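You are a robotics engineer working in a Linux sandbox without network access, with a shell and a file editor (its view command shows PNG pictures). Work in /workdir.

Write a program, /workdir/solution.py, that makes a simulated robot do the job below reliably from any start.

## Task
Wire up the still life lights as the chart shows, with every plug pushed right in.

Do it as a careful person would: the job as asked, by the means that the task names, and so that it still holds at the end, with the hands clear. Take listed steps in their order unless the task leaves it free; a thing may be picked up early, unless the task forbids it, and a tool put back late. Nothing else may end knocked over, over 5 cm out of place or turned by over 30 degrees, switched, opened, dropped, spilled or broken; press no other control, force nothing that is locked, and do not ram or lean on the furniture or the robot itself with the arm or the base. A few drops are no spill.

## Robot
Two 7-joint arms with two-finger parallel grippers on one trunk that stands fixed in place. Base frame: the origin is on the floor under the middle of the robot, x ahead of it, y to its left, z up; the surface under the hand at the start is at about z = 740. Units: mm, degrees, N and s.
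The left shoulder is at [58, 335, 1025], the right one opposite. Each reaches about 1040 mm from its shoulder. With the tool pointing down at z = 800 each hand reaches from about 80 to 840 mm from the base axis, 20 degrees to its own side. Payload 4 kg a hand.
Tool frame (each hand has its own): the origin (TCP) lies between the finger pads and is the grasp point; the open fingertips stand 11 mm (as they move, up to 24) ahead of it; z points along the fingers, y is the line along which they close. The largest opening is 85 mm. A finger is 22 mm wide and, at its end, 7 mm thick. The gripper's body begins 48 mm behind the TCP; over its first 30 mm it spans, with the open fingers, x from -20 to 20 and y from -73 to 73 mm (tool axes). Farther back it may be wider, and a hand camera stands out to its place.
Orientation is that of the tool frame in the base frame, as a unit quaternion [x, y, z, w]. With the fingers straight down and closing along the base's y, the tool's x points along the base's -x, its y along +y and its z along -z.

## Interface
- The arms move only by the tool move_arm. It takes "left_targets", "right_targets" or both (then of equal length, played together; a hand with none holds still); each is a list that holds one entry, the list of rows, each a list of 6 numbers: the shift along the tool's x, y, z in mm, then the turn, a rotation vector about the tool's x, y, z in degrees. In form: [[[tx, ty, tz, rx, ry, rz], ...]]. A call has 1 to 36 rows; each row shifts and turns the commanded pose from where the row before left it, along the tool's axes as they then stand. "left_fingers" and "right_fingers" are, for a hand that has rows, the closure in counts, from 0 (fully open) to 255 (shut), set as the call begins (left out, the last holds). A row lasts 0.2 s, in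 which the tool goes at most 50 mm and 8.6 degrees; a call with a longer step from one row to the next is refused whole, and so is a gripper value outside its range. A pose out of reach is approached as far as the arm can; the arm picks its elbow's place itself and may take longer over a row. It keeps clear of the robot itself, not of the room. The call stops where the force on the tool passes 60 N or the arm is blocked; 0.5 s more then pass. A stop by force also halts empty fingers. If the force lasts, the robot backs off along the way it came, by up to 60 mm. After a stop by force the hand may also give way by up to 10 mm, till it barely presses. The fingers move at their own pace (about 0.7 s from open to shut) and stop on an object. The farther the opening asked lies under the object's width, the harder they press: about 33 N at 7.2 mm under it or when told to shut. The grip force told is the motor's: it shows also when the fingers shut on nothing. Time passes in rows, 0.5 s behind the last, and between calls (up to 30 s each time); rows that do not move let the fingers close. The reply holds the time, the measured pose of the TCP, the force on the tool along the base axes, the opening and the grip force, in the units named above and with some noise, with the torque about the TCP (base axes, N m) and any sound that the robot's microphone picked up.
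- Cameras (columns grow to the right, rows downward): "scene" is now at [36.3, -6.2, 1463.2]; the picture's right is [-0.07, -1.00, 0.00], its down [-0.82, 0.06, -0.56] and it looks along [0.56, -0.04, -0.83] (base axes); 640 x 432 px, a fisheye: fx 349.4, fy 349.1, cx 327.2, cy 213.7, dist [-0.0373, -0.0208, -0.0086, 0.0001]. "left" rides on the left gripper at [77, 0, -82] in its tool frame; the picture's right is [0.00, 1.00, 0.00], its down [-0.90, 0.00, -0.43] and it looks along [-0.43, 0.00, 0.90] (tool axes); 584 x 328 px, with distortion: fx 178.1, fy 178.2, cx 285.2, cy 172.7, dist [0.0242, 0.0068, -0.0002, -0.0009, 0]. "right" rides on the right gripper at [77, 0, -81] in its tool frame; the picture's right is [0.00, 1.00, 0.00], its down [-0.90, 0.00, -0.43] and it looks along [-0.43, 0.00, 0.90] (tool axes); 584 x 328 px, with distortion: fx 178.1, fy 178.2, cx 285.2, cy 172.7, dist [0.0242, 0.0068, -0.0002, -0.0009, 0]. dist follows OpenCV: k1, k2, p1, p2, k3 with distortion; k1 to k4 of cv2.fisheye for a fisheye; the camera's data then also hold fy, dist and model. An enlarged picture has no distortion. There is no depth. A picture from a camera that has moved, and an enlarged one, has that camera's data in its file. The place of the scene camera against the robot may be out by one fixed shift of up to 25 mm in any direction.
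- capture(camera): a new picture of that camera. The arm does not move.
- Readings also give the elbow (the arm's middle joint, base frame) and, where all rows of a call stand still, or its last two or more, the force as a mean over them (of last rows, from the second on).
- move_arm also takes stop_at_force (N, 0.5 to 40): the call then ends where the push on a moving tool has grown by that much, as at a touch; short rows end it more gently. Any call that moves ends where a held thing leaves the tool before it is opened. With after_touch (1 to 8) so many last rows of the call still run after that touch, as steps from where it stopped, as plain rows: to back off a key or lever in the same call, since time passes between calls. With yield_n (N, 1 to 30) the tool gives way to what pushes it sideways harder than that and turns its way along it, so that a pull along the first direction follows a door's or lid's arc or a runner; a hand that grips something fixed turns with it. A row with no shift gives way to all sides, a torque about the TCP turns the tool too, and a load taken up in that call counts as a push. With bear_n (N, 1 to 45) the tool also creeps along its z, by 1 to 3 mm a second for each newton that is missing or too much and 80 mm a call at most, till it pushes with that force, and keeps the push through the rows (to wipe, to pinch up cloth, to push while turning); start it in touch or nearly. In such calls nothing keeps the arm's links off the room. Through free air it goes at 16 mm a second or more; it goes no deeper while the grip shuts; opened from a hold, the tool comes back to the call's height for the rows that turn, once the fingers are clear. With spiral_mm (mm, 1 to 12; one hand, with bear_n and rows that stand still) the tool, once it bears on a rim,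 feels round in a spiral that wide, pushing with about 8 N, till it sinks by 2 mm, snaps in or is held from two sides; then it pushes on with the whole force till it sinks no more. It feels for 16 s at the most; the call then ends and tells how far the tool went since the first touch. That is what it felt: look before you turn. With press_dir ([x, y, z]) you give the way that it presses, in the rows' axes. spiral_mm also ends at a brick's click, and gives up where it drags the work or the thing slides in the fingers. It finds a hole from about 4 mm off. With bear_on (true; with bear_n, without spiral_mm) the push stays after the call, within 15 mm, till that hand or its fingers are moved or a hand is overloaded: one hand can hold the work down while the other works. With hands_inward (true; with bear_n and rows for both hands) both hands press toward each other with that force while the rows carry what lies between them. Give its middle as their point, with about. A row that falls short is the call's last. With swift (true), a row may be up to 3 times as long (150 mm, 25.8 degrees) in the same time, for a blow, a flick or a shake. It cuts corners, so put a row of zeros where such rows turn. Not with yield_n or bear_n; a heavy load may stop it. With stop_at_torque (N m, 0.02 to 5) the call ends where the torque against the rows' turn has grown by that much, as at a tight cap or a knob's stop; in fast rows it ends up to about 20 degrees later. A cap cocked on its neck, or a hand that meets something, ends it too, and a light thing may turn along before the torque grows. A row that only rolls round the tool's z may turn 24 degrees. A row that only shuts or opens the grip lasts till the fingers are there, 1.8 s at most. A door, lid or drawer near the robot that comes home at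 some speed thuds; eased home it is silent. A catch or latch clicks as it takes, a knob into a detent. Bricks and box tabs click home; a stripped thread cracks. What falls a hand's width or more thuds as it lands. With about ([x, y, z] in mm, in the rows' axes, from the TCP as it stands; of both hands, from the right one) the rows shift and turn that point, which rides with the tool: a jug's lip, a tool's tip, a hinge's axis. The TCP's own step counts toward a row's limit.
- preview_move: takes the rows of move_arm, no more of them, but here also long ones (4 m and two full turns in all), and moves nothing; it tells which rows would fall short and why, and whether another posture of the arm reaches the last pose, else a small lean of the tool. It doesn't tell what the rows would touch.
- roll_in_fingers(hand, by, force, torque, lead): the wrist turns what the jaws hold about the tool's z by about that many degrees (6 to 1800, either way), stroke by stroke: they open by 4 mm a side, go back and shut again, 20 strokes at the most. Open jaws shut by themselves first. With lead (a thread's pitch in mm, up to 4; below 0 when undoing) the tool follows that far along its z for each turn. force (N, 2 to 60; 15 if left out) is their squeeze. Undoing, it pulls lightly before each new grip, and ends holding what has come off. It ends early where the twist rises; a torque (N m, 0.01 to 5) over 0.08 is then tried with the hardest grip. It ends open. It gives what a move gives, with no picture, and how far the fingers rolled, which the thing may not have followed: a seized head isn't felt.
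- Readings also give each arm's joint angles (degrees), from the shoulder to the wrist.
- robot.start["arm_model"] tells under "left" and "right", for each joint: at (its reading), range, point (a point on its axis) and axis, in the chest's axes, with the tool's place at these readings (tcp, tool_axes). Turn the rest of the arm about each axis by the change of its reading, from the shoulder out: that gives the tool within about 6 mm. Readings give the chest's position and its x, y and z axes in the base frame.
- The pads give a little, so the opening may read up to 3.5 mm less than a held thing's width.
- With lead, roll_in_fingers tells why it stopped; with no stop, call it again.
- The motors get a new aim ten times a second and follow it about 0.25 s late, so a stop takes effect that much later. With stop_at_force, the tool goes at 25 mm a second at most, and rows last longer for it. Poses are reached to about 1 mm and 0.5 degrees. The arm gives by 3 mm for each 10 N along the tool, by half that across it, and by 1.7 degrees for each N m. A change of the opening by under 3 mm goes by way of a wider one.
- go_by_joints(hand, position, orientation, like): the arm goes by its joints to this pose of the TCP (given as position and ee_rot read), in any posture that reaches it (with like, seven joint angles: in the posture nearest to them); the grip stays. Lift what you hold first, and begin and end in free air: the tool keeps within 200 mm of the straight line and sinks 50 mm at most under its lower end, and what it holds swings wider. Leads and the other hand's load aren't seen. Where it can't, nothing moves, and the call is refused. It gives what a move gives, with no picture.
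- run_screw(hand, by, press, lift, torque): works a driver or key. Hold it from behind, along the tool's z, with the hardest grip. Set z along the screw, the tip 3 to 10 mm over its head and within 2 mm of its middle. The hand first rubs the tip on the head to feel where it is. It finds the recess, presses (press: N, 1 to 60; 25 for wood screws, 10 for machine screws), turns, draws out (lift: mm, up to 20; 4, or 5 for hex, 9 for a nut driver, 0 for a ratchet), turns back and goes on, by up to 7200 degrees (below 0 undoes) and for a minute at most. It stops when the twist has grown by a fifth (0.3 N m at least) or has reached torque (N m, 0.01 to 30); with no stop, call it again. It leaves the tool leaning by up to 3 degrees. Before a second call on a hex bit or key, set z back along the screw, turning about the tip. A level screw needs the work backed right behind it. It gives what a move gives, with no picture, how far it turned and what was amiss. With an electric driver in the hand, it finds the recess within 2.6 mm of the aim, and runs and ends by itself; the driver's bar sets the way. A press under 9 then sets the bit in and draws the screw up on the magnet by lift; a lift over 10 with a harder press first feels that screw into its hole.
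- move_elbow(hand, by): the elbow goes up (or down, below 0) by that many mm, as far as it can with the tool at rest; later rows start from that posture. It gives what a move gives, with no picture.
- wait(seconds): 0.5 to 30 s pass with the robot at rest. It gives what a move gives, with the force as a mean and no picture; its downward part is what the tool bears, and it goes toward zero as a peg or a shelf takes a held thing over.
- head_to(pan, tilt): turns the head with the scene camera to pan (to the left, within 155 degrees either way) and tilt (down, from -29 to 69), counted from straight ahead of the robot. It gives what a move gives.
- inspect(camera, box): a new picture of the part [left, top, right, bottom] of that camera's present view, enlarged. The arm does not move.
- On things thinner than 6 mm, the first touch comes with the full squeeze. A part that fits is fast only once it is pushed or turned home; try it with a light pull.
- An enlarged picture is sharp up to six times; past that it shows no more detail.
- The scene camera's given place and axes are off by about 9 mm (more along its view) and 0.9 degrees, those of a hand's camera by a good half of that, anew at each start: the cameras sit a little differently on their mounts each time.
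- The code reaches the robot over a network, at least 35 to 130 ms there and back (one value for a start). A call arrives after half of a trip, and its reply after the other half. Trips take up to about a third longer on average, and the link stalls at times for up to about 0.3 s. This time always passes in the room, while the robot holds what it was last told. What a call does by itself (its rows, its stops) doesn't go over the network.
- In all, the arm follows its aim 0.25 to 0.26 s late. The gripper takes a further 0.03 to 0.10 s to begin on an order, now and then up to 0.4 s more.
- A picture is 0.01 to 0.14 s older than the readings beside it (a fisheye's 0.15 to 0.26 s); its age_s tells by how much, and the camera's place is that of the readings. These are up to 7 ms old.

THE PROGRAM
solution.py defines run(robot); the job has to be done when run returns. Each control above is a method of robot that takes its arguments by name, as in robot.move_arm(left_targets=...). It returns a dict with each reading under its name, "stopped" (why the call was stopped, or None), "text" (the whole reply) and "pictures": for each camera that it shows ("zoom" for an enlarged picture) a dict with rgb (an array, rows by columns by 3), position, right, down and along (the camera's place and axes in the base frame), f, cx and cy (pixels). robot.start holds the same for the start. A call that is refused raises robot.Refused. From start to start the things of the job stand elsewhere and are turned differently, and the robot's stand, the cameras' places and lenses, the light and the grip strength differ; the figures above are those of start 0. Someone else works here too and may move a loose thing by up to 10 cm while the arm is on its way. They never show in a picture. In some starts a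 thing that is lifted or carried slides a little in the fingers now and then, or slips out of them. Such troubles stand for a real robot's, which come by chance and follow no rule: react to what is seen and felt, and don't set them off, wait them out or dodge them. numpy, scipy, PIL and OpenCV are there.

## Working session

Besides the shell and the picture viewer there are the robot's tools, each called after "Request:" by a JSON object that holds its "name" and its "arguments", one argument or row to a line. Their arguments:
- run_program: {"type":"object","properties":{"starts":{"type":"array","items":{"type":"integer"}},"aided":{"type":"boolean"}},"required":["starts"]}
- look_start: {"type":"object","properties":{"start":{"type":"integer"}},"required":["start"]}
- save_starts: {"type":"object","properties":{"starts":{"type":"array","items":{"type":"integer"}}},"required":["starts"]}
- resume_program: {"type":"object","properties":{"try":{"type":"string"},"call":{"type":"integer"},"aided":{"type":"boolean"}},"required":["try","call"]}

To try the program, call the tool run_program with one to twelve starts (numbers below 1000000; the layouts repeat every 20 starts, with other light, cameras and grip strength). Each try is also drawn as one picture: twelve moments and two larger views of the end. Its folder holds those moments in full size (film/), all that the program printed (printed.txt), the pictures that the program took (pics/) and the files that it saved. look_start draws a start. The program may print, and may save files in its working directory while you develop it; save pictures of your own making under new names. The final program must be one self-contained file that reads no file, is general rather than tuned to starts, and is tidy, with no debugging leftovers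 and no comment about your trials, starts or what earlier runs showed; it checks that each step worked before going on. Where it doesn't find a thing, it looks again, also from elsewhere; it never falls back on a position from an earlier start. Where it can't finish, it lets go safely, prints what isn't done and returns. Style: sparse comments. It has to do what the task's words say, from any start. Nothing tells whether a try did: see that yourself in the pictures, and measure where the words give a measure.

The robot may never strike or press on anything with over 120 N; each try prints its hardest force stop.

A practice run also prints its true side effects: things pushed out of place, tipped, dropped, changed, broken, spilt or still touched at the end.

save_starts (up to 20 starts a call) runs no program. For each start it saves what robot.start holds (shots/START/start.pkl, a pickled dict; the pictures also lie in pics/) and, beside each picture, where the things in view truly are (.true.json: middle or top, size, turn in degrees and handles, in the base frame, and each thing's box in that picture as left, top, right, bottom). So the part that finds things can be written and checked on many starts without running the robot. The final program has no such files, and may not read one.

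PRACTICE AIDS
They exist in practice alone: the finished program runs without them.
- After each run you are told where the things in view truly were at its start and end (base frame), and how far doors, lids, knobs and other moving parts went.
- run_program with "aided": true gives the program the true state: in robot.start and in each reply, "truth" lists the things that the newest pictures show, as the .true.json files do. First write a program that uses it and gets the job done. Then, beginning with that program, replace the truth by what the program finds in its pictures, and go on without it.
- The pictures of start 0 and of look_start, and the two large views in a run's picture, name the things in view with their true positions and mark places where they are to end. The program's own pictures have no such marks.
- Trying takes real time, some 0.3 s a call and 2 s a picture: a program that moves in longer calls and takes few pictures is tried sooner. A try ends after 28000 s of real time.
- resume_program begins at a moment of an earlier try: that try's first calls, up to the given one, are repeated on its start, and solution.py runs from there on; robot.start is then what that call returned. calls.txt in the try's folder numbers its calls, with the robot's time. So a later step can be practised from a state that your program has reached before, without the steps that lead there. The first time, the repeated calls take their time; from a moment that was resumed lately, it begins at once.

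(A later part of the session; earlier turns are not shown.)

View /workdir/tmp/m4.png

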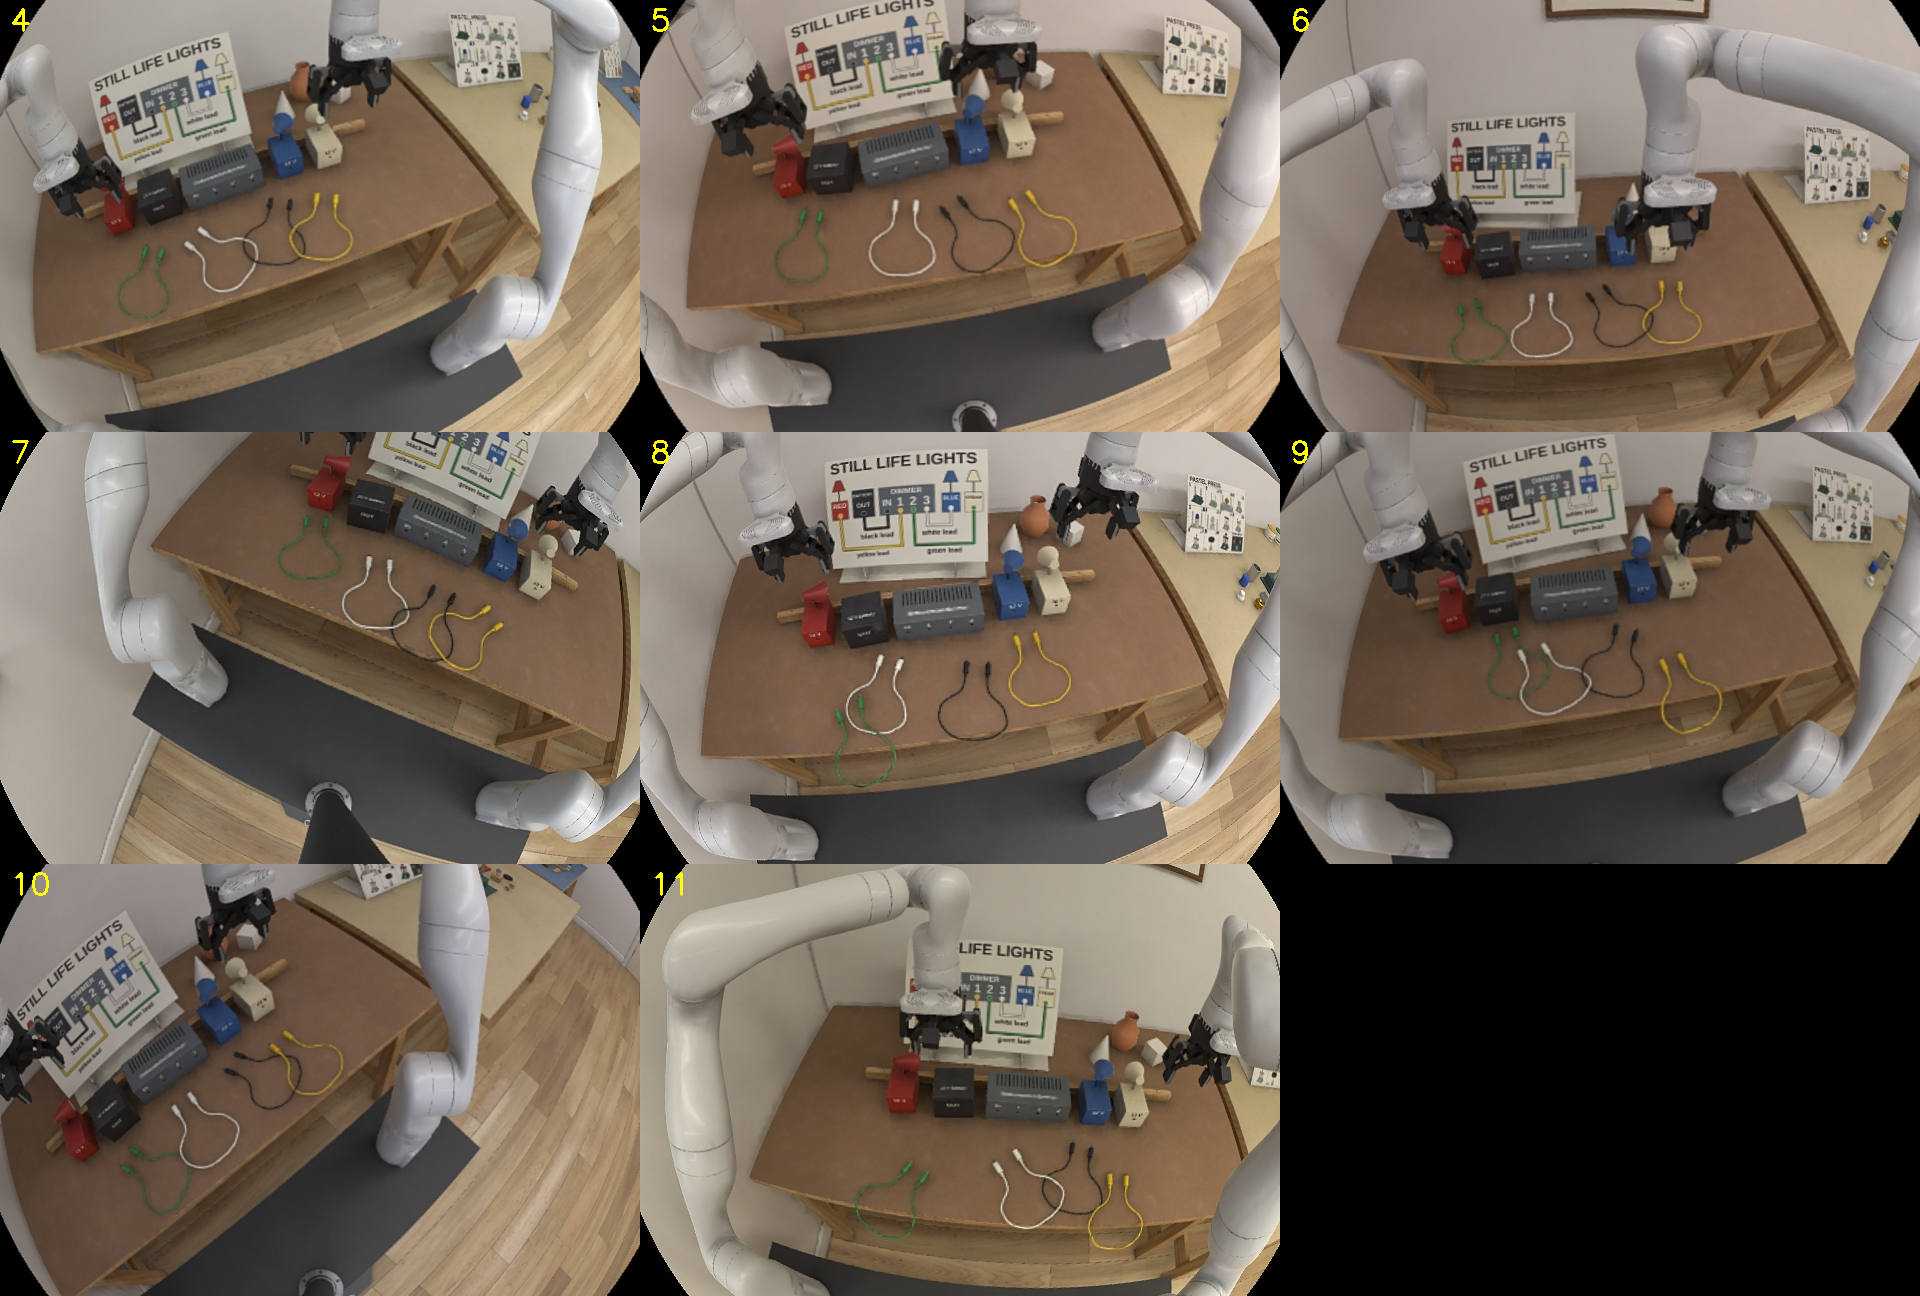

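View /workdir/tmp/m12.png

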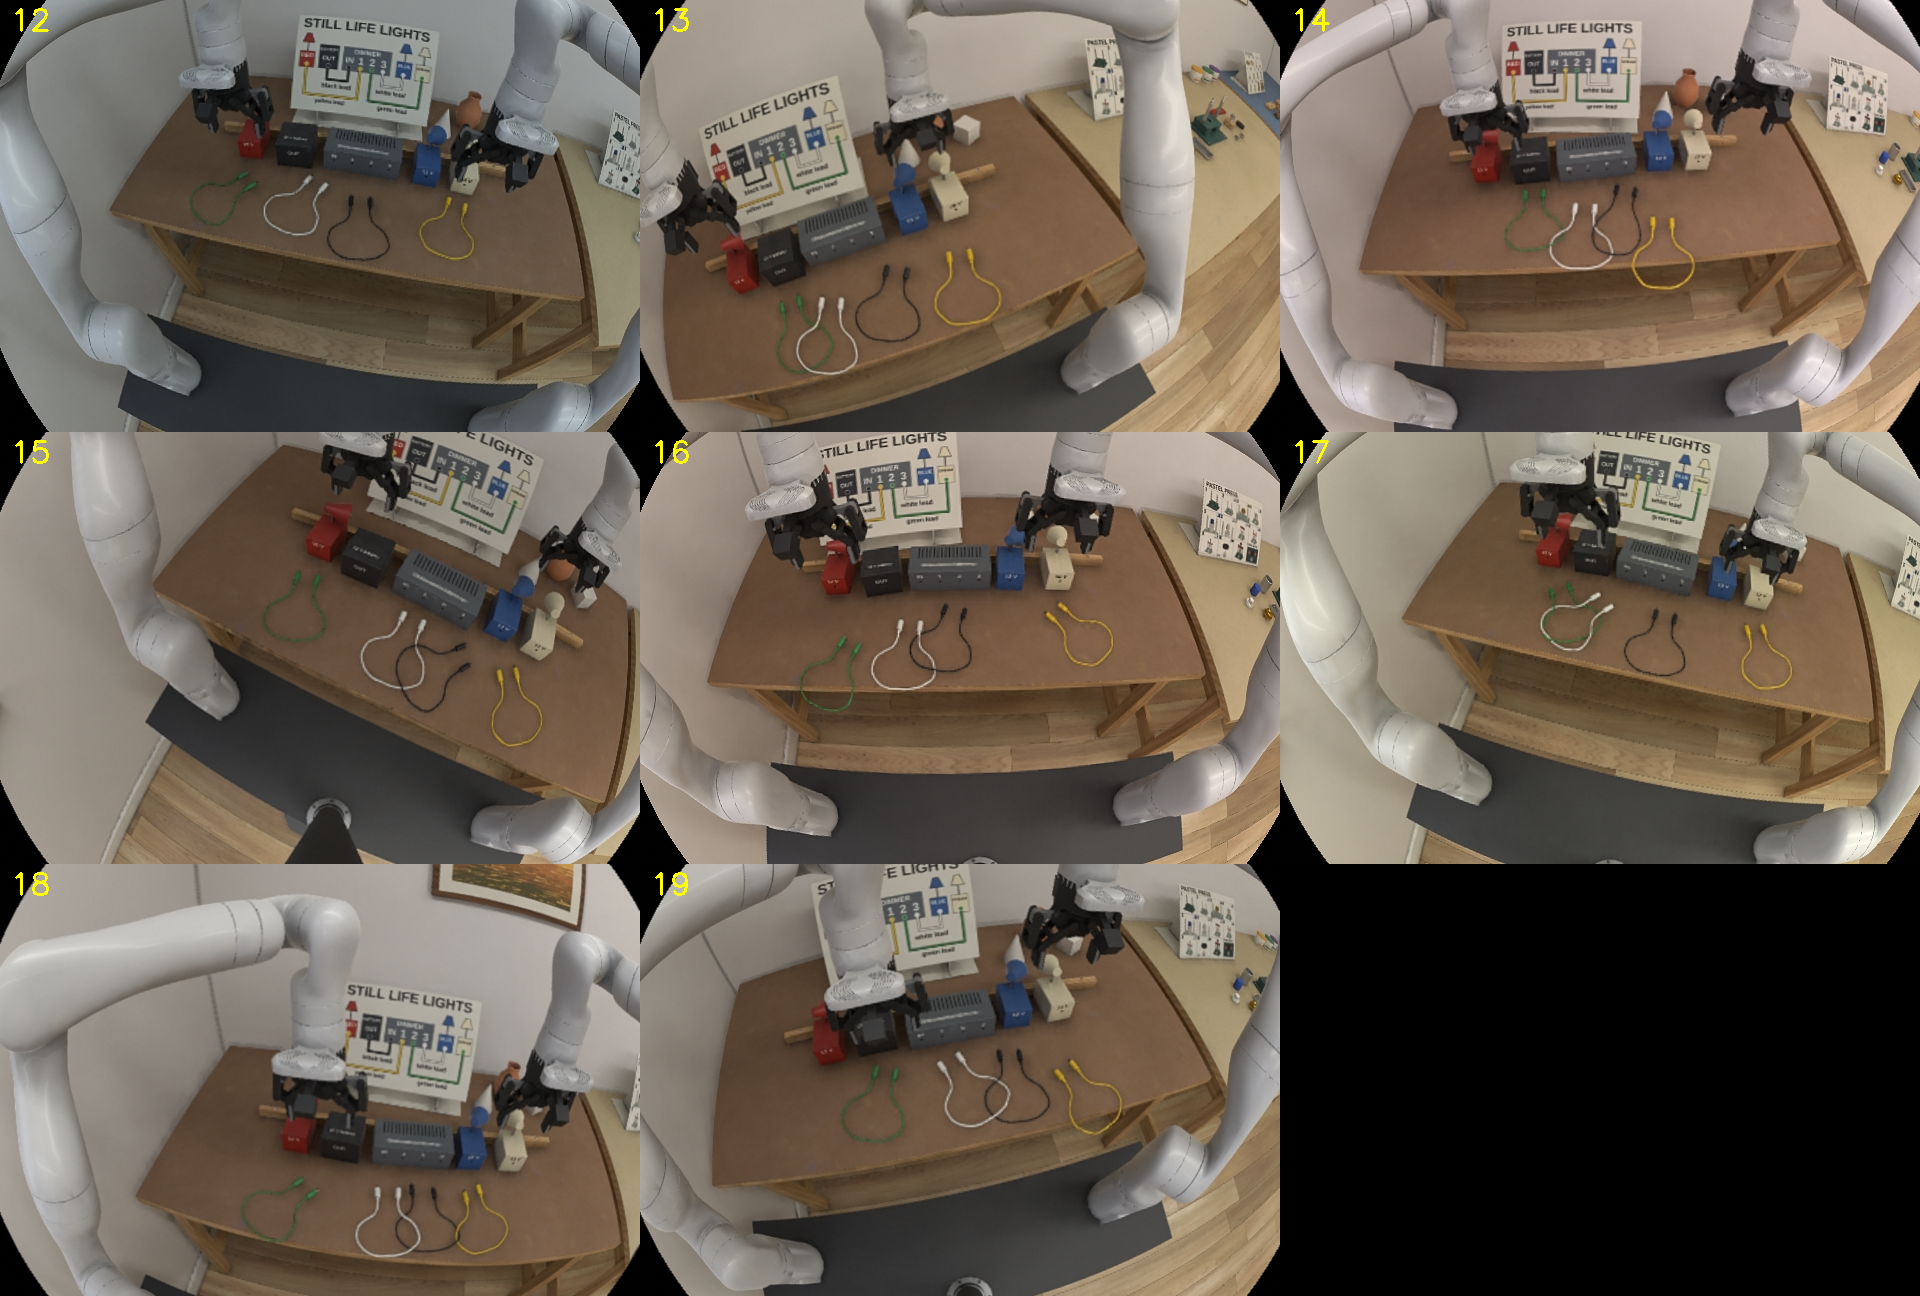

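```bash
cd /workdir; cat > lib0.py <<'EOF'
import numpy as np, cv2, pickle
from scipy.spatial.transform import Rotation as Rot
def tool(yaw=0, tilt=0):
    return (Rot.from_euler('z',yaw,degrees=True)*Rot.from_euler('y',180-tilt,degrees=True)).as_matrix()
class B:
    def __init__(s,robot):
        s.r=robot; s.last=robot.start; s.n=0; s.log=[]
    def pose(s,h):
        return np.array(s.last[h+'_position'],float), Rot.from_quat(s.last[h+'_ee_rot']).as_matrix()
    def rows(s,h,p,R,step=40,ang=7,n=None):
        p0,R0=s.pose(h)
        rv=Rot.from_matrix(R0.T@R).as_rotvec()
        if n is None: n=int(max(1,np.ceil(np.linalg.norm(p-p0)/step),np.ceil(np.degrees(np.linalg.norm(rv))/ang)))
        out=[];Rc=R0
        for i in range(n):
            out.append([float(v) for v in list(Rc.T@(p-p0)/n)+list(np.degrees(rv)/n)])
            Rc=Rc@Rot.from_rotvec(rv/n).as_matrix()
        return out
    def go(s,h,p,R,fingers=None,step=40,still=1,**kw):
        p=np.array(p,float)
        a={h+'_targets':[s.rows(h,p,R,step)+[[0]*6]*still]}
        if fingers is not None: a[h+'_fingers']=fingers
        r=s.r.move_arm(**a,**kw); s.last=r
        q,Q=s.pose(h)
        print('go',h,p.round(1),'->',q,'ang',np.degrees(Rot.from_matrix(Q.T@R).as_rotvec()).round(2),'F',r[h+'_ft_force'],'T',r[h+'_wrist_torque'],'w',r[h+'_gripper_width'],r[h+'_finger_force'],r['stopped'],'t',r['time'],list(r.get('pictures',{})))
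        return r
EOF
cat lib0.py > solution.py; cat >> solution.py <<'EOF'
def run(robot):
    b=B(robot)
    print([k for k in robot.start])
    for t in robot.start['truth']: print(t)
    r=robot.inspect(camera='scene',box=[210,10,370,120]); print(r['text']); print({k:v for k,v in r['pictures']['zoom'].items() if k!='rgb'}, r['pictures']['zoom']['rgb'].shape)
    b.go('left',[450,400,1040],tool())
    r=b.go('right',[600,0,860],tool(0,30)); print(r['text'])
    r=robot.capture(camera='right'); print(r['text'])
    r=robot.inspect(camera='right',box=[140,80,440,260]); print(r['text']); print({k:v for k,v in r['pictures']['zoom'].items() if k!='rgb'}, r['pictures']['zoom']['rgb'].shape)
    r=b.go('right',[620,0,800],tool(0,30))
    r=robot.inspect(camera='right',box=[140,80,440,260])
    r=robot.inspect(camera='right',box=[235,150,335,250]); print({k:v for k,v in r['pictures']['zoom'].items() if k!='rgb'}, r['pictures']['zoom']['rgb'].shape)
    r=b.go('right',[620,-235,800],tool(0,30))
    r=robot.inspect(camera='right',box=[140,80,440,260])
    r=b.go('right',[560,-255,800],tool(0,0))
    r=robot.inspect(camera='right',box=[200,60,380,200])
    r=robot.inspect(camera='right',box=[0,0,584,328]); print({k:v for k,v in r['pictures']['zoom'].items() if k!='rgb'}, r['pictures']['zoom']['rgb'].shape)
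    r=b.go('right',[560,-255,900],tool(0,0),fingers=255,still=4)
    r=robot.inspect(camera='right',box=[200,150,380,328])
EOF
```

```text
(no output)
```

Request:
{"name": "run_program", "arguments": {
  "starts": [0],
  "aided": true
}}

```text
start 0: the program ran to its end; ended at 13 s after 15 calls; force stops 0; side effects: none; picture: runs/002_start0/film.png
truly, at the start (base frame, mm): green lead middle [513.0, 130.0, 742.0]; green plug middle [584.0, 214.0, 746.0], turned -54.0 degrees; green plug middle [613.0, 173.0, 746.0], turned -48.0 degrees; white lead middle [497.0, 35.0, 744.0]; white plug middle [609.0, 33.0, 746.0], turned -100.0 degrees; white plug middle [595.0, -14.0, 746.0], turned -106.0 degrees; black lead middle [488.0, -139.0, 742.0]; black plug middle [570.0, -65.0, 746.0], turned -61.0 degrees; black plug middle [594.0, -109.0, 746.0], turned -61.0 degrees; yellow lead middle [425.0, -266.0, 740.0]; yellow plug middle [528.0, -230.0, 746.0], turned -84.0 degrees; yellow plug middle [533.0, -278.0, 746.0], turned -84.0 degrees; cream spotlight middle [749.0, -290.0, 807.0], turned -90.0 degrees; red spotlight middle [732.0, 306.0, 807.0], turned -89.0 degrees; blue spotlight middle [750.0, -185.0, 807.0], turned -90.0 degrees; battery pack middle [735.0, 190.0, 782.0], turned -90.0 degrees
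truly, at the end (base frame, mm): green lead middle [513.0, 130.0, 742.0]; green plug middle [584.0, 214.0, 746.0], turned -54.0 degrees; green plug middle [613.0, 173.0, 746.0], turned -48.0 degrees; white lead middle [497.0, 35.0, 744.0]; white plug middle [609.0, 33.0, 746.0], turned -100.0 degrees; white plug middle [595.0, -14.0, 746.0], turned -106.0 degrees; black lead middle [488.0, -139.0, 742.0]; black plug middle [570.0, -65.0, 746.0], turned -61.0 degrees; black plug middle [594.0, -109.0, 746.0], turned -61.0 degrees; yellow lead middle [425.0, -266.0, 740.0]; yellow plug middle [528.0, -230.0, 746.0], turned -84.0 degrees; yellow plug middle [533.0, -278.0, 746.0], turned -84.0 degrees; cream spotlight middle [749.0, -290.0, 807.0], turned -90.0 degrees; blue spotlight middle [750.0, -185.0, 807.0], turned -90.0 degrees; lamp dimmer middle [726.0, -3.0, 777.0], turned -96.0 degrees; red spotlight middle [732.0, 306.0, 807.0], turned -89.0 degrees
3.2, 'age_s': 0.234} (640, 640, 3)
go left [ 450.  400. 1040.] -> [ 449.4  397.6 1039.9] ang [ 0. -0.  0.] F [-0.3, 0.0, 0.0] T [-0.01, -0.02, 0.0] w 85.1 0.1 None t 1.8 []
go right [600.   0. 860.] -> [599.3  -1.3 857.2] ang [-0.11  0.02  0.03] F [-0.8, -0.3, 0.0] T [0.0, 0.05, 0.0] w 85.1 0.0 None t 4.4 []
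time: 4.4
left_position: [449.5, 397.5, 1039.9]
left_ee_rot: [0.0, 1.0, 0.0, 0.0]
left_ft_force: [-0.1, 0.2, 0.7]
left_wrist_torque: [-0.01, 0.0, -0.04]
left_gripper_width: 85.1
left_finger_force: 0.0
left_joint angles: [-47.7, 19.6, -51.7, 91.8, 15.8, 76.2, 173.9]
left_elbow: [145.5, 433.3, 1420.8]
right_position: [599.3, -1.3, 857.2]
right_ee_rot: [0.0, 0.966, -0.001, 0.259]
right_ft_force: [-0.8, -0.3, 0.0]
right_wrist_torque: [0.0, 0.05, 0.0]
right_gripper_width: 85.1
right_finger_force: 0.0
right_joint angles: [24.9, 44.5, -25.9, 91.3, 64.6, 41.3, 90.8]
right_elbow: [329.3, -213.7, 1328.1]
right joints allow a turn about the tool's z of: [360.0, -90.0]
chest position: [0.0, -0.1, 1024.8]
chest axes: [[1.0, 0.0, 0.0], [0.0, 1.0, 0.0], [0.0, 0.0, 1.0]]
head pan, tilt: [-3.8, 55.8]
taken
1.83 times; it has an f, cx and cy of its own
{'position': array([493. ,  -1.3, 889.7]), 'right': array([ 0.0016,  1.    , -0.001 ]), 'down': array([ 5.657e-01, -1.000e-04,  8.246e-01]), 'along': array([ 0.8246, -0.0019, -0.5657]), 'f': 326.2, 'cx': 283.0, 'cy': 168.4, 'age_s': 0.135} (327, 584, 3)
go right [620.   0. 800.] -> [6.190e+02 3.000e-01 8.006e+02] ang [-0.14  0.02 -0.08] F [-0.3, -0.6, 0.1] T [0.0, 0.02, 0.0] w 85.1 0.1 None t 5.7 []
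{'position': array([5.125e+02, 1.000e-01, 8.331e+02]), 'right': array([ 0.0016,  1.    , -0.0012]), 'down': array([5.661e-01, 1.000e-04, 8.243e-01]), 'along': array([ 0.8243, -0.002 , -0.5661]), 'f': 585.4, 'cx': 292.5, 'cy': 74.4, 'age_s': 0.11} (327, 584, 3)
go right [ 620. -235.  800.] -> [ 622.  -235.1  802.5] ang [0.25 0.02 0.05] F [-0.4, 0.8, 0.2] T [-0.01, -0.03, 0.03] w 85.1 0.1 None t 8.0 []
go right [ 560. -255.  800.] -> [ 559.3 -253.9  798.2] ang [ 0.23  0.11 -0.  ] F [-0.4, -0.4, -0.6] T [0.0, 0.0, 0.0] w 85.1 0.0 None t 10.4 []
{'position': array([ 483.1, -254.3,  879.9]), 'right': array([0.001 , 1.    , 0.0031]), 'down': array([ 0.9016, -0.0022,  0.4327]), 'along': array([ 0.4327,  0.0025, -0.9016]), 'f': 182.1, 'cx': 285.9, 'cy': 171.7, 'age_s': 0.113} (327, 584, 3)
go right [ 560. -255.  900.] -> [ 559.6 -254.9  900.6] ang [-0.23 -0.    0.  ] F [-0.1, -0.1, 0.2] T [-0.03, 0.0, -0.02] w 0.0 25.9 None t 12.5 []
```

```bash
cd /workdir; ls -R runs | head -80; cat runs/002_start0/calls.txt; head -30 runs/002_start0/printed.txt | cut -c1-400
```

```text
runs:
002_start0

runs/002_start0:
calls.txt
film
film.png
pics
printed.txt
solution.py

runs/002_start0/film:
00_0s.png
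01_0s.png
02_6s.png
03_6s.png
04_6s.png
05_6s.png
06_13s.png
07_13s.png
08_13s.png
09_13s.png
10_13s.png
11_13s.png

runs/002_start0/pics:
000_left.json
000_left.png
000_right.json
000_right.png
000_scene.json
000_scene.png
001_zoom.json
001_zoom.png
004_right.json
004_right.png
005_zoom.json
005_zoom.png
008_zoom.json
008_zoom.png
009_zoom.json
009_zoom.png
011_zoom.json
011_zoom.png
013_zoom.json
013_zoom.png
014_zoom.json
014_zoom.png
017_zoom.json
017_zoom.png
1 0.1 s inspect
2 1.8 s move_arm
3 4.4 s move_arm
4 4.4 s capture
5 4.5 s inspect
6 5.7 s move_arm
7 5.8 s inspect
8 5.8 s inspect
9 8.0 s move_arm
10 8.0 s inspect
11 10.4 s move_arm
12 10.5 s inspect
13 10.5 s inspect
14 12.5 s move_arm
15 12.6 s inspect
['stopped', 'text', 'time', 'left_position', 'left_ee_rot', 'left_ft_force', 'left_wrist_torque', 'left_gripper_width', 'left_finger_force', 'left_joint angles', 'left_elbow', 'right_position', 'right_ee_rot', 'right_ft_force', 'right_wrist_torque', 'right_gripper_width', 'right_finger_force', 'right_joint angles', 'right_elbow', 'chest position', 'chest axes', 'head pan, tilt', 'truth', 'pictures
{'name': 'green lead', 'centre': [513.0, 130.0, 742.0], 'corners': [[447.0, 121.0, 742.0], [539.0, 56.0, 742.0], [598.0, 159.0, 746.0], [476.0, 193.0, 742.0]], 'top_z': 746.0}
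{'name': 'green plug', 'centre': [584.0, 214.0, 746.0], 'size': [13.0, 13.0, 46.0], 'yaw': -54.0, 'tilt': 90, 'foot_top_z': [740.0, 753.0]}
{'name': 'green plug', 'centre': [613.0, 173.0, 746.0], 'size': [13.0, 13.0, 46.0], 'yaw': -48.0, 'tilt': 90, 'foot_top_z': [740.0, 753.0]}
{'name': 'white lead', 'centre': [497.0, 35.0, 744.0], 'corners': [[447.0, 80.0, 744.0], [454.0, -27.0, 742.0], [575.0, -8.0, 746.0], [523.0, 99.0, 749.0]], 'top_z': 749.0}
{'name': 'white plug', 'centre': [609.0, 33.0, 746.0], 'size': [13.0, 13.0, 46.0], 'yaw': -100.0, 'tilt': 90, 'foot_top_z': [739.0, 754.0]}
{'name': 'white plug', 'centre': [595.0, -14.0, 746.0], 'size': [13.0, 13.0, 46.0], 'yaw': -106.0, 'tilt': 90, 'foot_top_z': [740.0, 753.0]}
{'name': 'black lead', 'centre': [488.0, -139.0, 742.0], 'corners': [[421.0, -140.0, 742.0], [505.0, -214.0, 742.0], [576.0, -119.0, 746.0], [460.0, -72.0, 742.0]], 'top_z': 746.0}
{'name': 'black plug', 'centre': [570.0, -65.0, 746.0], 'size': [13.0, 13.0, 46.0], 'yaw': -61.0, 'tilt': 90, 'foot_top_z': [740.0, 753.0]}
{'name': 'black plug', 'centre': [594.0, -109.0, 746.0], 'size': [13.0, 13.0, 46.0], 'yaw': -61.0, 'tilt': 90, 'foot_top_z': [740.0, 753.0]}
{'name': 'yellow lead', 'centre': [425.0, -266.0, 740.0], 'corners': [[364.0, -236.0, 731.0], [416.0, -340.0, 743.0], [513.0, -280.0, 746.0], [415.0, -195.0, 743.0]], 'top_z': 746.0}
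{'name': 'yellow plug', 'centre': [528.0, -230.0, 746.0], 'size': [13.0, 13.0, 46.0], 'yaw': -84.0, 'tilt': 90, 'foot_top_z': [739.0, 754.0]}
{'name': 'yellow plug', 'centre': [533.0, -278.0, 746.0], 'size': [13.0, 13.0, 46.0], 'yaw': -84.0, 'tilt': 90, 'foot_top_z': [739.0, 754.0]}
{'name': 'cream spotlight', 'centre': [749.0, -290.0, 807.0], 'size': [70.0, 128.0, 134.0], 'yaw': -90.0, 'tilt': 0, 'foot_top_z': [740.0, 874.0]}
{'name': 'red spotlight', 'centre': [732.0, 306.0, 807.0], 'size': [84.0, 122.0, 134.0], 'yaw': -89.0, 'tilt': 0, 'foot_top_z': [740.0, 874.0]}
{'name': 'blue spotlight', 'centre': [750.0, -185.0, 807.0], 'size': [79.0, 129.0, 134.0], 'yaw': -90.0, 'tilt': 0, 'foot_top_z': [740.0, 874.0]}
{'name': 'battery pack', 'centre': [735.0, 190.0, 782.0], 'size': [100.0, 100.0, 85.0], 'yaw': -90.0, 'tilt': 0, 'foot_top_z': [740.0, 825.0]}
3.31 times; it has an f, cx and cy of its own
{'position': array([  36.3,   -6.2, 1463.2]), 'right': array([-0.067 , -0.9978,  0.    ]), 'down': array([-0.8248,  0.0554, -0.5627]), 'along': array([ 0.5614, -0.0377, -0.8267]), 'f': 1157.1, 'cx': 474.9, 'cy': 893.2, 'age_s': 0.234} (640, 640, 3)
go left [ 450.  400. 1040.] -> [ 449.4  397.6 1039.9] ang [ 0. -0.  0.] F [-0.3, 0.0, 0.0] T [-0.01, -0.02, 0.0] w 85.1 0.1 None t 1.8 []
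go right [600.   0. 860.] -> [599.3  -1.3 857.2] ang [-0.11  0.02  0.03] F [-0.8, -0.3, 0.0] T [0.0, 0.05, 0.0] w 85.1 0.0 None t 4.4 []
time: 4.4
left_position: [449.5, 397.5, 1039.9]
left_ee_rot: [0.0, 1.0, 0.0, 0.0]
left_ft_force: [-0.1, 0.2, 0.7]
left_wrist_torque: [-0.01, 0.0, -0.04]
left_gripper_width: 85.1
left_finger_force: 0.0
left_joint angles: [-47.7, 19.6, -51.7, 91.8, 15.8, 76.2, 173.9]
left_elbow: [145.5, 433.3, 1420.8]
```

```bash
cd /workdir; cat > mont.py <<'EOF'
import sys,cv2,numpy as np,os
out=sys.argv[1]; cols=int(sys.argv[2]); sc=float(sys.argv[3]); fs=sys.argv[4:]
ims=[]
for f in fs:
    im=cv2.imread(f)
    if sc!=1: im=cv2.resize(im,None,fx=sc,fy=sc,interpolation=cv2.INTER_CUBIC if sc>1 else cv2.INTER_AREA)
    cv2.putText(im,os.path.basename(f)[:-4],(4,14),0,.5,(0,255,255),1); ims.append(im)
H=max(i.shape[0] for i in ims);W=max(i.shape[1] for i in ims)
rows=(len(ims)+cols-1)//cols
M=np.zeros((H*rows,W*cols,3),np.uint8)
for k,im in enumerate(ims): M[k//cols*H:k//cols*H+im.shape[0],k%cols*W:k%cols*W+im.shape[1]]=im
cv2.imwrite(out,M)
EOF
cd runs/002_start0/pics; python3 ../../../mont.py /workdir/tmp/a.png 2 1.4 004_right.png 005_zoom.png 008_zoom.png 009_zoom.png 011_zoom.png 013_zoom.png 014_zoom.png 017_zoom.png; cat 00[4589]*.json 013*.json 017*.json
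```

```text
{"position": [493.0, -1.2, 889.7], "right": [0.0016, 1.0, -0.001], "down": [0.5657, -0.0001, 0.8245], "along": [0.8245, -0.0019, -0.5657], "f": 178.1, "cx": 285.2, "cy": 172.7, "fy": 178.2, "dist": [0.0242, 0.0068, -0.0002, -0.0009, 0], "model": "radial", "age_s": 0.132}{"position": [493.0, -1.3, 889.7], "right": [0.0016, 1.0, -0.001], "down": [0.5657, -0.0001, 0.8246], "along": [0.8246, -0.0019, -0.5657], "f": 326.2, "cx": 283.0, "cy": 168.4, "age_s": 0.135}{"position": [512.5, 0.2, 833.1], "right": [0.0017, 1.0, -0.0012], "down": [0.5661, 0.0001, 0.8243], "along": [0.8243, -0.0021, -0.5661], "f": 326.2, "cx": 283.0, "cy": 168.4, "age_s": 0.14}{"position": [512.5, 0.1, 833.1], "right": [0.0016, 1.0, -0.0012], "down": [0.5661, 0.0001, 0.8243], "along": [0.8243, -0.002, -0.5661], "f": 585.4, "cx": 292.5, "cy": 74.4, "age_s": 0.11}{"position": [483.1, -254.3, 879.9], "right": [0.001, 1.0, 0.0034], "down": [0.9016, -0.0023, 0.4327], "along": [0.4327, 0.0026, -0.9016], "f": 420.2, "cx": 280.6, "cy": 262.8, "age_s": 0.109}{"position": [483.6, -254.7, 982.6], "right": [-0.0002, 1.0, -0.0033], "down": [0.9026, 0.0016, 0.4304], "along": [0.4304, -0.0028, -0.9026], "f": 333.6, "cx": 282.9, "cy": 42.4, "age_s": 0.126}
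```

View /workdir/tmp/a.png

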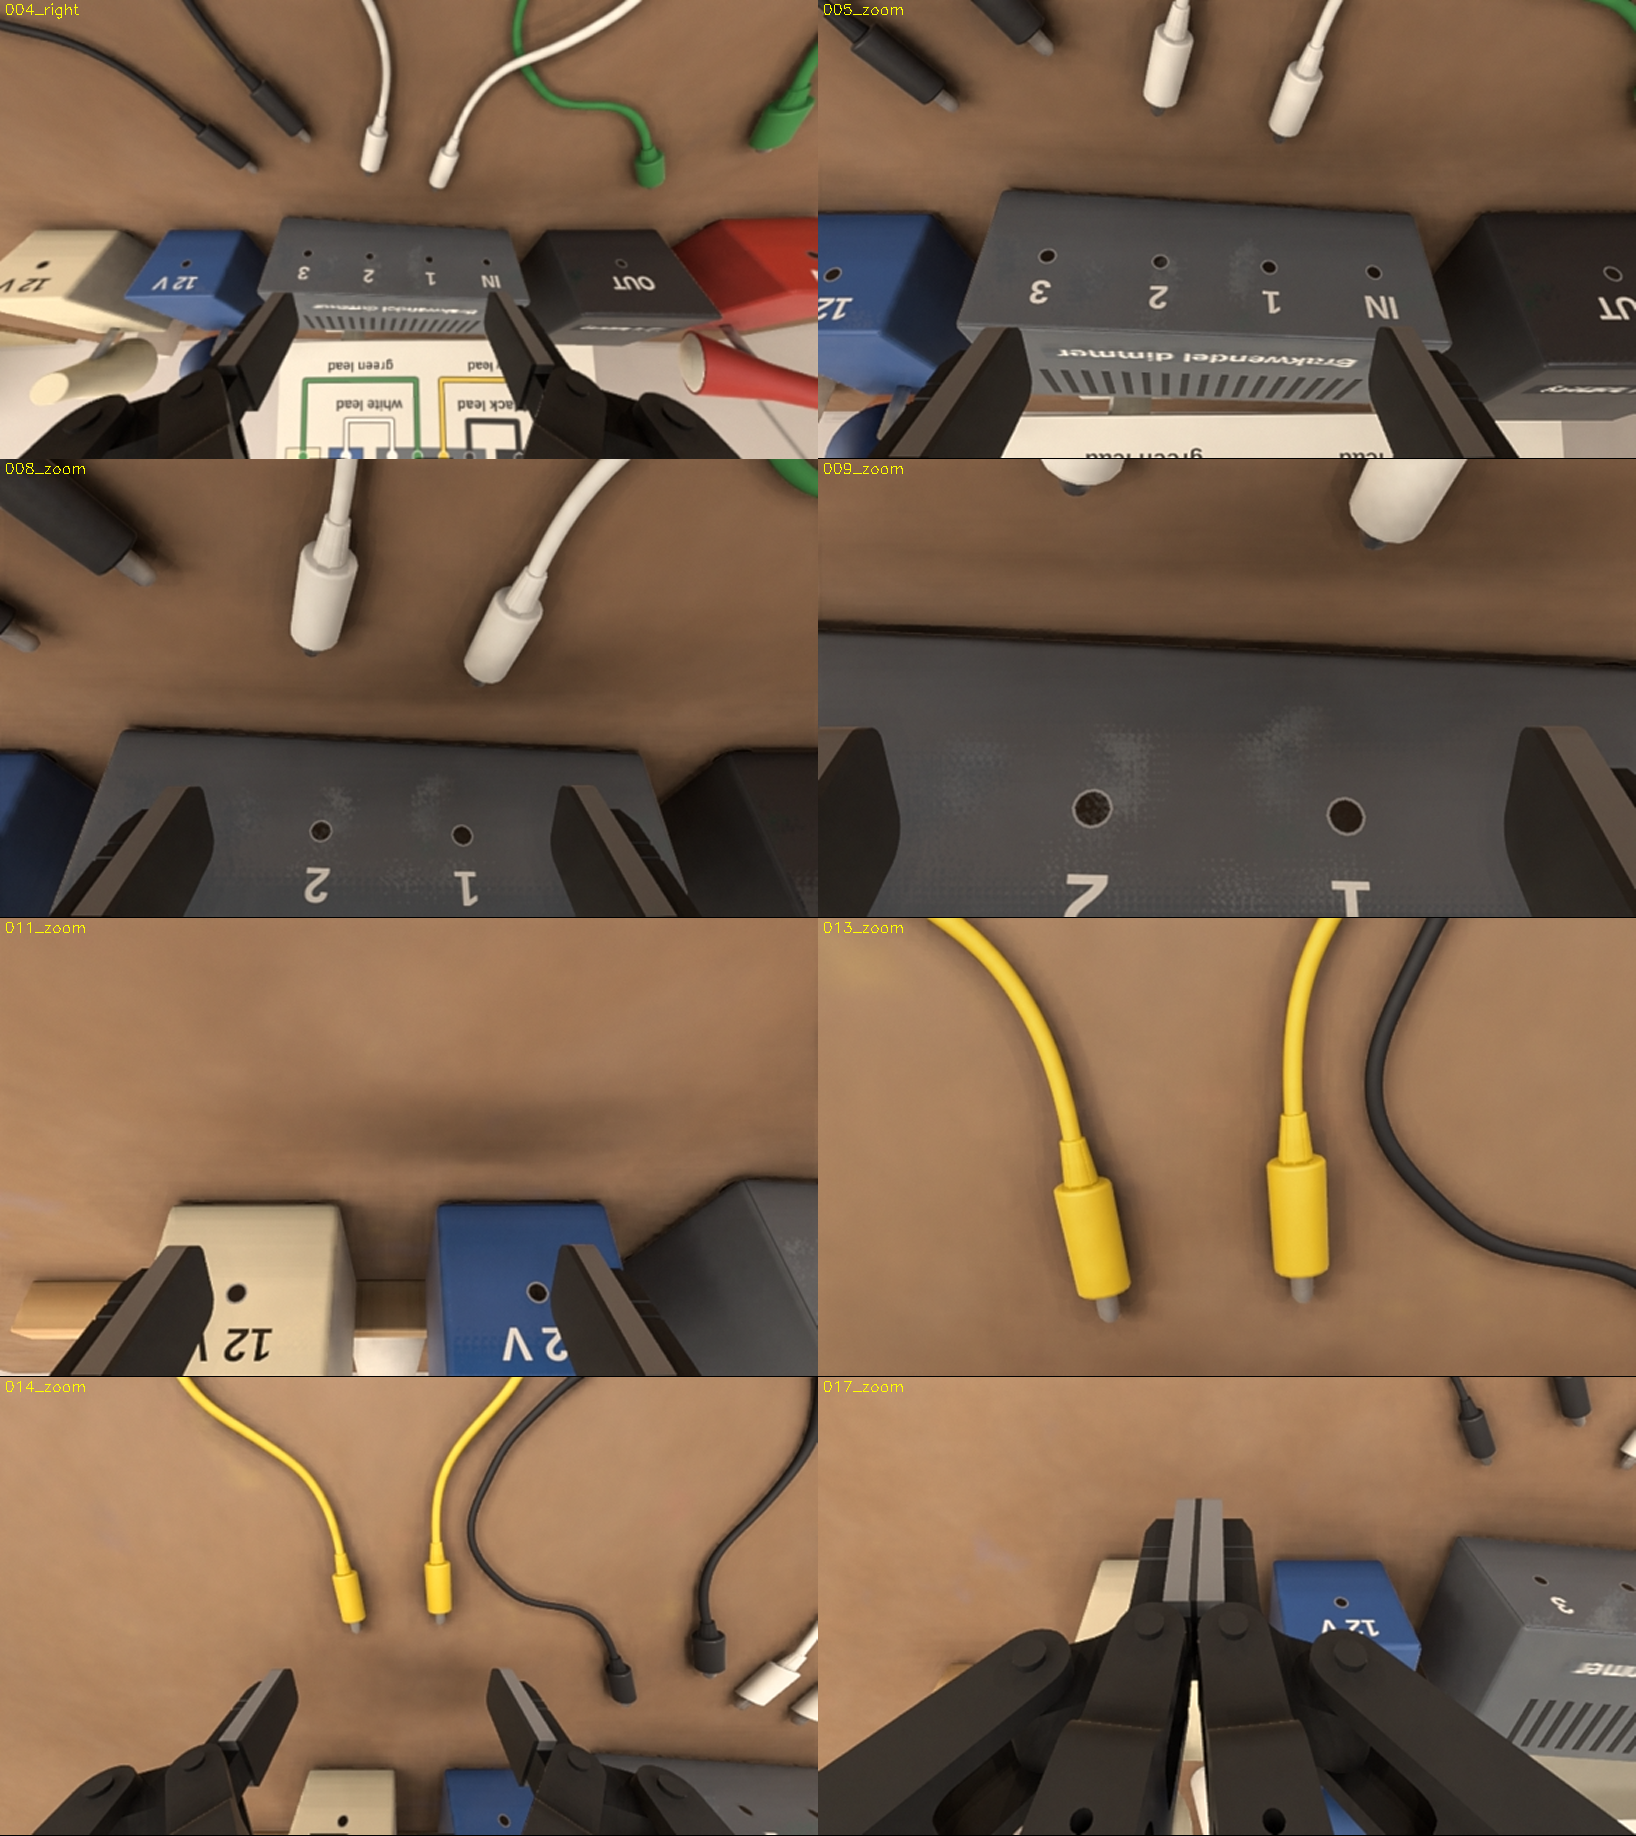

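View /workdir/runs/002_start0/pics/001_zoom.png

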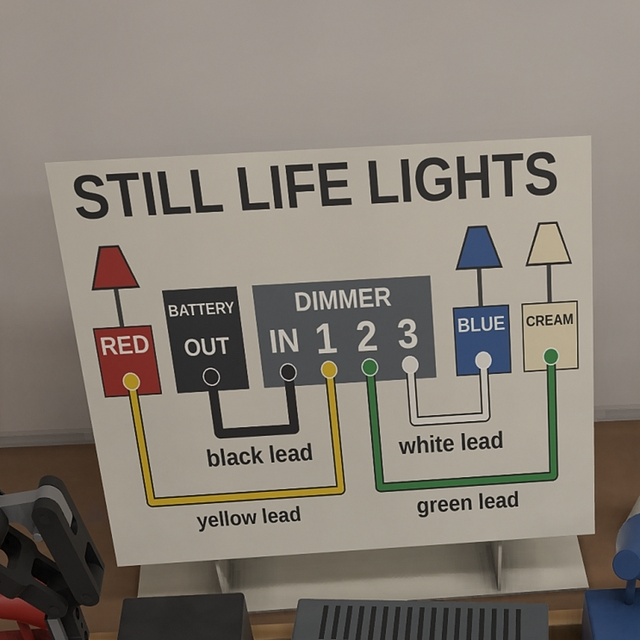

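```bash
cd /workdir; cat lib0.py > solution.py; cat >> solution.py <<'EOF'
def run(robot):
    b=B(robot); D=[]
    def shot(h,box,tag):
        r=robot.inspect(camera=h,box=box); p=dict(r['pictures']['zoom']); p['tag']=tag; p['hand']=h
        p['tcp']=b.last[h+'_position']; p['q']=b.last[h+'_ee_rot']; p['w']=b.last[h+'_gripper_width']; p['truth']=r.get('truth'); D.append(p)
        print(tag,[k for k in r])
    def aim(h,pt,w):
        c=D[-1] if D and D[-1]['hand']==h else None
        p,R=b.pose(h); C=p+R@np.array([77,0,-82.]); ax=R@np.array([[0,1,0],[-.9023,0,-.4312],[-.4312,0,.9023]]).T
        v=ax.T@(np.array(pt)-C); u=285.2+178.1*v[0]/v[2]; vv=172.7+178.1*v[1]/v[2]
        hh=w*328/584
        u=np.clip(u,w/2,584-w/2); vv=np.clip(vv,hh/2,328-hh/2)
        return [int(u-w/2),int(vv-hh/2),int(u+w/2),int(vv+hh/2)]
    for h,o,park in (('right','left',[450,420,1040]),('left','right',[450,-420,1040])):
        b.go(o,park,tool())
        shot(h,[190,170,380,277],'open')
        S=[672,0,775]
        for k,(p,y,t) in enumerate([([600,0,860],0,30),([600,0,800],0,30),([640,0,830],0,0),([620,-30,830],30,15),([620,30,830],-30,15),([560,0,830],0,10)]):
            b.go(h,p,tool(y,t),still=3)
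            shot(h,aim(h,S,260),'dim%d'%k)
        for nm,y in (('blue',-185),('cream',-290)) if h=='right' else (('bat',190),('red',306)):
            for k,(p,yy,t) in enumerate([([600,y,860],0,30),([620,y,800],0,10)]):
                b.go(h,p,tool(yy,t),still=3)
                shot(h,aim(h,[680,y,775],160),nm+str(k))
        b.go(h,[480,(400 if h=='left' else -400),830],tool(),still=3)
        shot(h,[190,170,380,277],'open')
        for f in (128,190,215,255):
            b.go(h,b.pose(h)[0],tool(),fingers=f,still=5)
            shot(h,[220,160,350,233],'f%d'%f)
        b.go(h,b.pose(h)[0]+[0,0,100],tool(),fingers=0,still=3)
    pickle.dump(D,open('D.pkl','wb'))
EOF
```

```text
(no output)
```

Request:
{"name": "run_program", "arguments": {
  "starts": [0],
  "aided": true
}}

```text
start 0: the program ran to its end; ended at 72 s after 66 calls; force stops 0; side effects: none; picture: runs/003_start0/film.png
truly, at the start (base frame, mm): green lead middle [513.0, 130.0, 742.0]; green plug middle [584.0, 214.0, 746.0], turned -54.0 degrees; green plug middle [613.0, 173.0, 746.0], turned -48.0 degrees; white lead middle [497.0, 35.0, 744.0]; white plug middle [609.0, 33.0, 746.0], turned -100.0 degrees; white plug middle [595.0, -14.0, 746.0], turned -106.0 degrees; black lead middle [488.0, -139.0, 742.0]; black plug middle [570.0, -65.0, 746.0], turned -61.0 degrees; black plug middle [594.0, -109.0, 746.0], turned -61.0 degrees; yellow lead middle [425.0, -266.0, 740.0]; yellow plug middle [528.0, -230.0, 746.0], turned -84.0 degrees; yellow plug middle [533.0, -278.0, 746.0], turned -84.0 degrees; cream spotlight middle [749.0, -290.0, 807.0], turned -90.0 degrees; red spotlight middle [732.0, 306.0, 807.0], turned -89.0 degrees; blue spotlight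 middle [750.0, -185.0, 807.0], turned -90.0 degrees; battery pack middle [735.0, 190.0, 782.0], turned -90.0 degrees
truly, at the end (base frame, mm): green lead middle [513.0, 130.0, 742.0]; green plug middle [584.0, 214.0, 746.0], turned -54.0 degrees; green plug middle [613.0, 173.0, 746.0], turned -48.0 degrees; white lead middle [497.0, 35.0, 744.0]; white plug middle [609.0, 33.0, 746.0], turned -100.0 degrees; white plug middle [595.0, -14.0, 746.0], turned -106.0 degrees; black lead middle [488.0, -139.0, 742.0]; black plug middle [570.0, -65.0, 746.0], turned -61.0 degrees; black plug middle [594.0, -109.0, 746.0], turned -61.0 degrees; yellow lead middle [425.0, -266.0, 740.0]; yellow plug middle [528.0, -230.0, 746.0], turned -84.0 degrees; yellow plug middle [533.0, -278.0, 746.0], turned -84.0 degrees; red spotlight middle [732.0, 306.0, 807.0], turned -89.0 degrees; battery pack middle [735.0, 190.0, 782.0], turned -90.0 degrees; cream spotlight middle [749.0, -290.0, 807.0], turned -90.0 degrees

go left [560.   0. 830.] -> [5.602e+02 2.000e-01 8.300e+02] ang [-0.25 -0.24 -0.21] F [0.3, -0.1, 0.1] T [0.0, -0.01, -0.02] w 85.1 0.1 None t 52.5 []
dim5 ['stopped', 'text', '2.28 times; it has an f, cx and cy of its own', 'truth', 'pictures']
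go left [600. 190. 860.] -> [600.4 191.3 860.9] ang [-0.06  0.13 -0.22] F [-0.3, 0.0, 1.0] T [-0.03, -0.01, 0.01] w 85.1 0.0 None t 54.8 []
bat0 ['stopped', 'text', '3.64 times; it has an f, cx and cy of its own', 'truth', 'pictures']
go left [620. 190. 800.] -> [618.9 189.9 800.2] ang [ 0.01 -0.02  0.11] F [0.3, -0.5, 0.2] T [0.01, 0.0, 0.01] w 85.1 0.1 None t 56.7 []
bat1 ['stopped', 'text', '3.67 times; it has an f, cx and cy of its own', 'truth', 'pictures']
go left [600. 306. 860.] -> [600.  305.  860.4] ang [-0.08 -0.09  0.14] F [-1.1, 0.2, 0.1] T [0.0, -0.03, 0.0] w 85.1 0.0 None t 58.8 []
red0 ['stopped', 'text', '3.67 times; it has an f, cx and cy of its own', 'truth', 'pictures']
go left [620. 306. 800.] -> [619.2 305.9 799.7] ang [ 0.   -0.13  0.  ] F [-0.2, 0.4, 0.3] T [0.0, 0.0, 0.01] w 85.1 0.0 None t 60.8 []
red1 ['stopped', 'text', '3.67 times; it has an f, cx and cy of its own', 'truth', 'pictures']
go left [480. 400. 830.] -> [478.4 400.3 828.9] ang [0.   0.34 0.  ] F [-0.4, -0.5, 0.0] T [0.01, 0.01, -0.01] w 85.1 0.0 None t 63.0 []
open ['stopped', 'text', '3.08 times; it has an f, cx and cy of its own', 'truth', 'pictures']
go left [478.4 400.3 828.9] -> [478.5 400.3 828.9] ang [ 0.   -0.23  0.  ] F [-0.6, 0.1, 0.4] T [0.0, -0.01, -0.03] w 42.6 0.1 None t 64.9 []
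f128 ['stopped', 'text', '4.50 times; it has an f, cx and cy of its own', 'truth', 'pictures']
go left [478.5 400.3 828.9] -> [479.6 400.2 829.5] ang [ 0.   -0.23  0.  ] F [0.4, -0.2, 0.3] T [-0.02, -0.01, -0.01] w 21.7 0.1 None t 66.8 []
f190 ['stopped', 'text', '4.50 times; it has an f, cx and cy of its own', 'truth', 'pictures']
go left [479.6 400.2 829.5] -> [479.6 400.1 829.5] ang [0.   0.34 0.  ] F [-0.3, 0.2, 0.9] T [-0.01, -0.04, -0.01] w 13.3 0.1 None t 68.6 []
f215 ['stopped', 'text', '4.50 times; it has an f, cx and cy of its own', 'truth', 'pictures']
go left [479.6 400.1 829.5] -> [479.6 400.1 829.5] ang [ 0.   -0.23  0.  ] F [0.0, 1.2, -0.4] T [0.01, -0.05, 0.0] w 0.1 23.3 None t 70.5 []
f255 ['stopped', 'text', '4.50 times; it has an f, cx and cy of its own', 'truth', 'pictures']
go left [479.6 400.1 929.5] -> [479.7 399.5 929. ] ang [ 0.23  0.34 -0.  ] F [0.2, -0.5, 0.2] T [-0.02, 0.04, -0.01] w 84.9 0.1 None t 72.3 []
```

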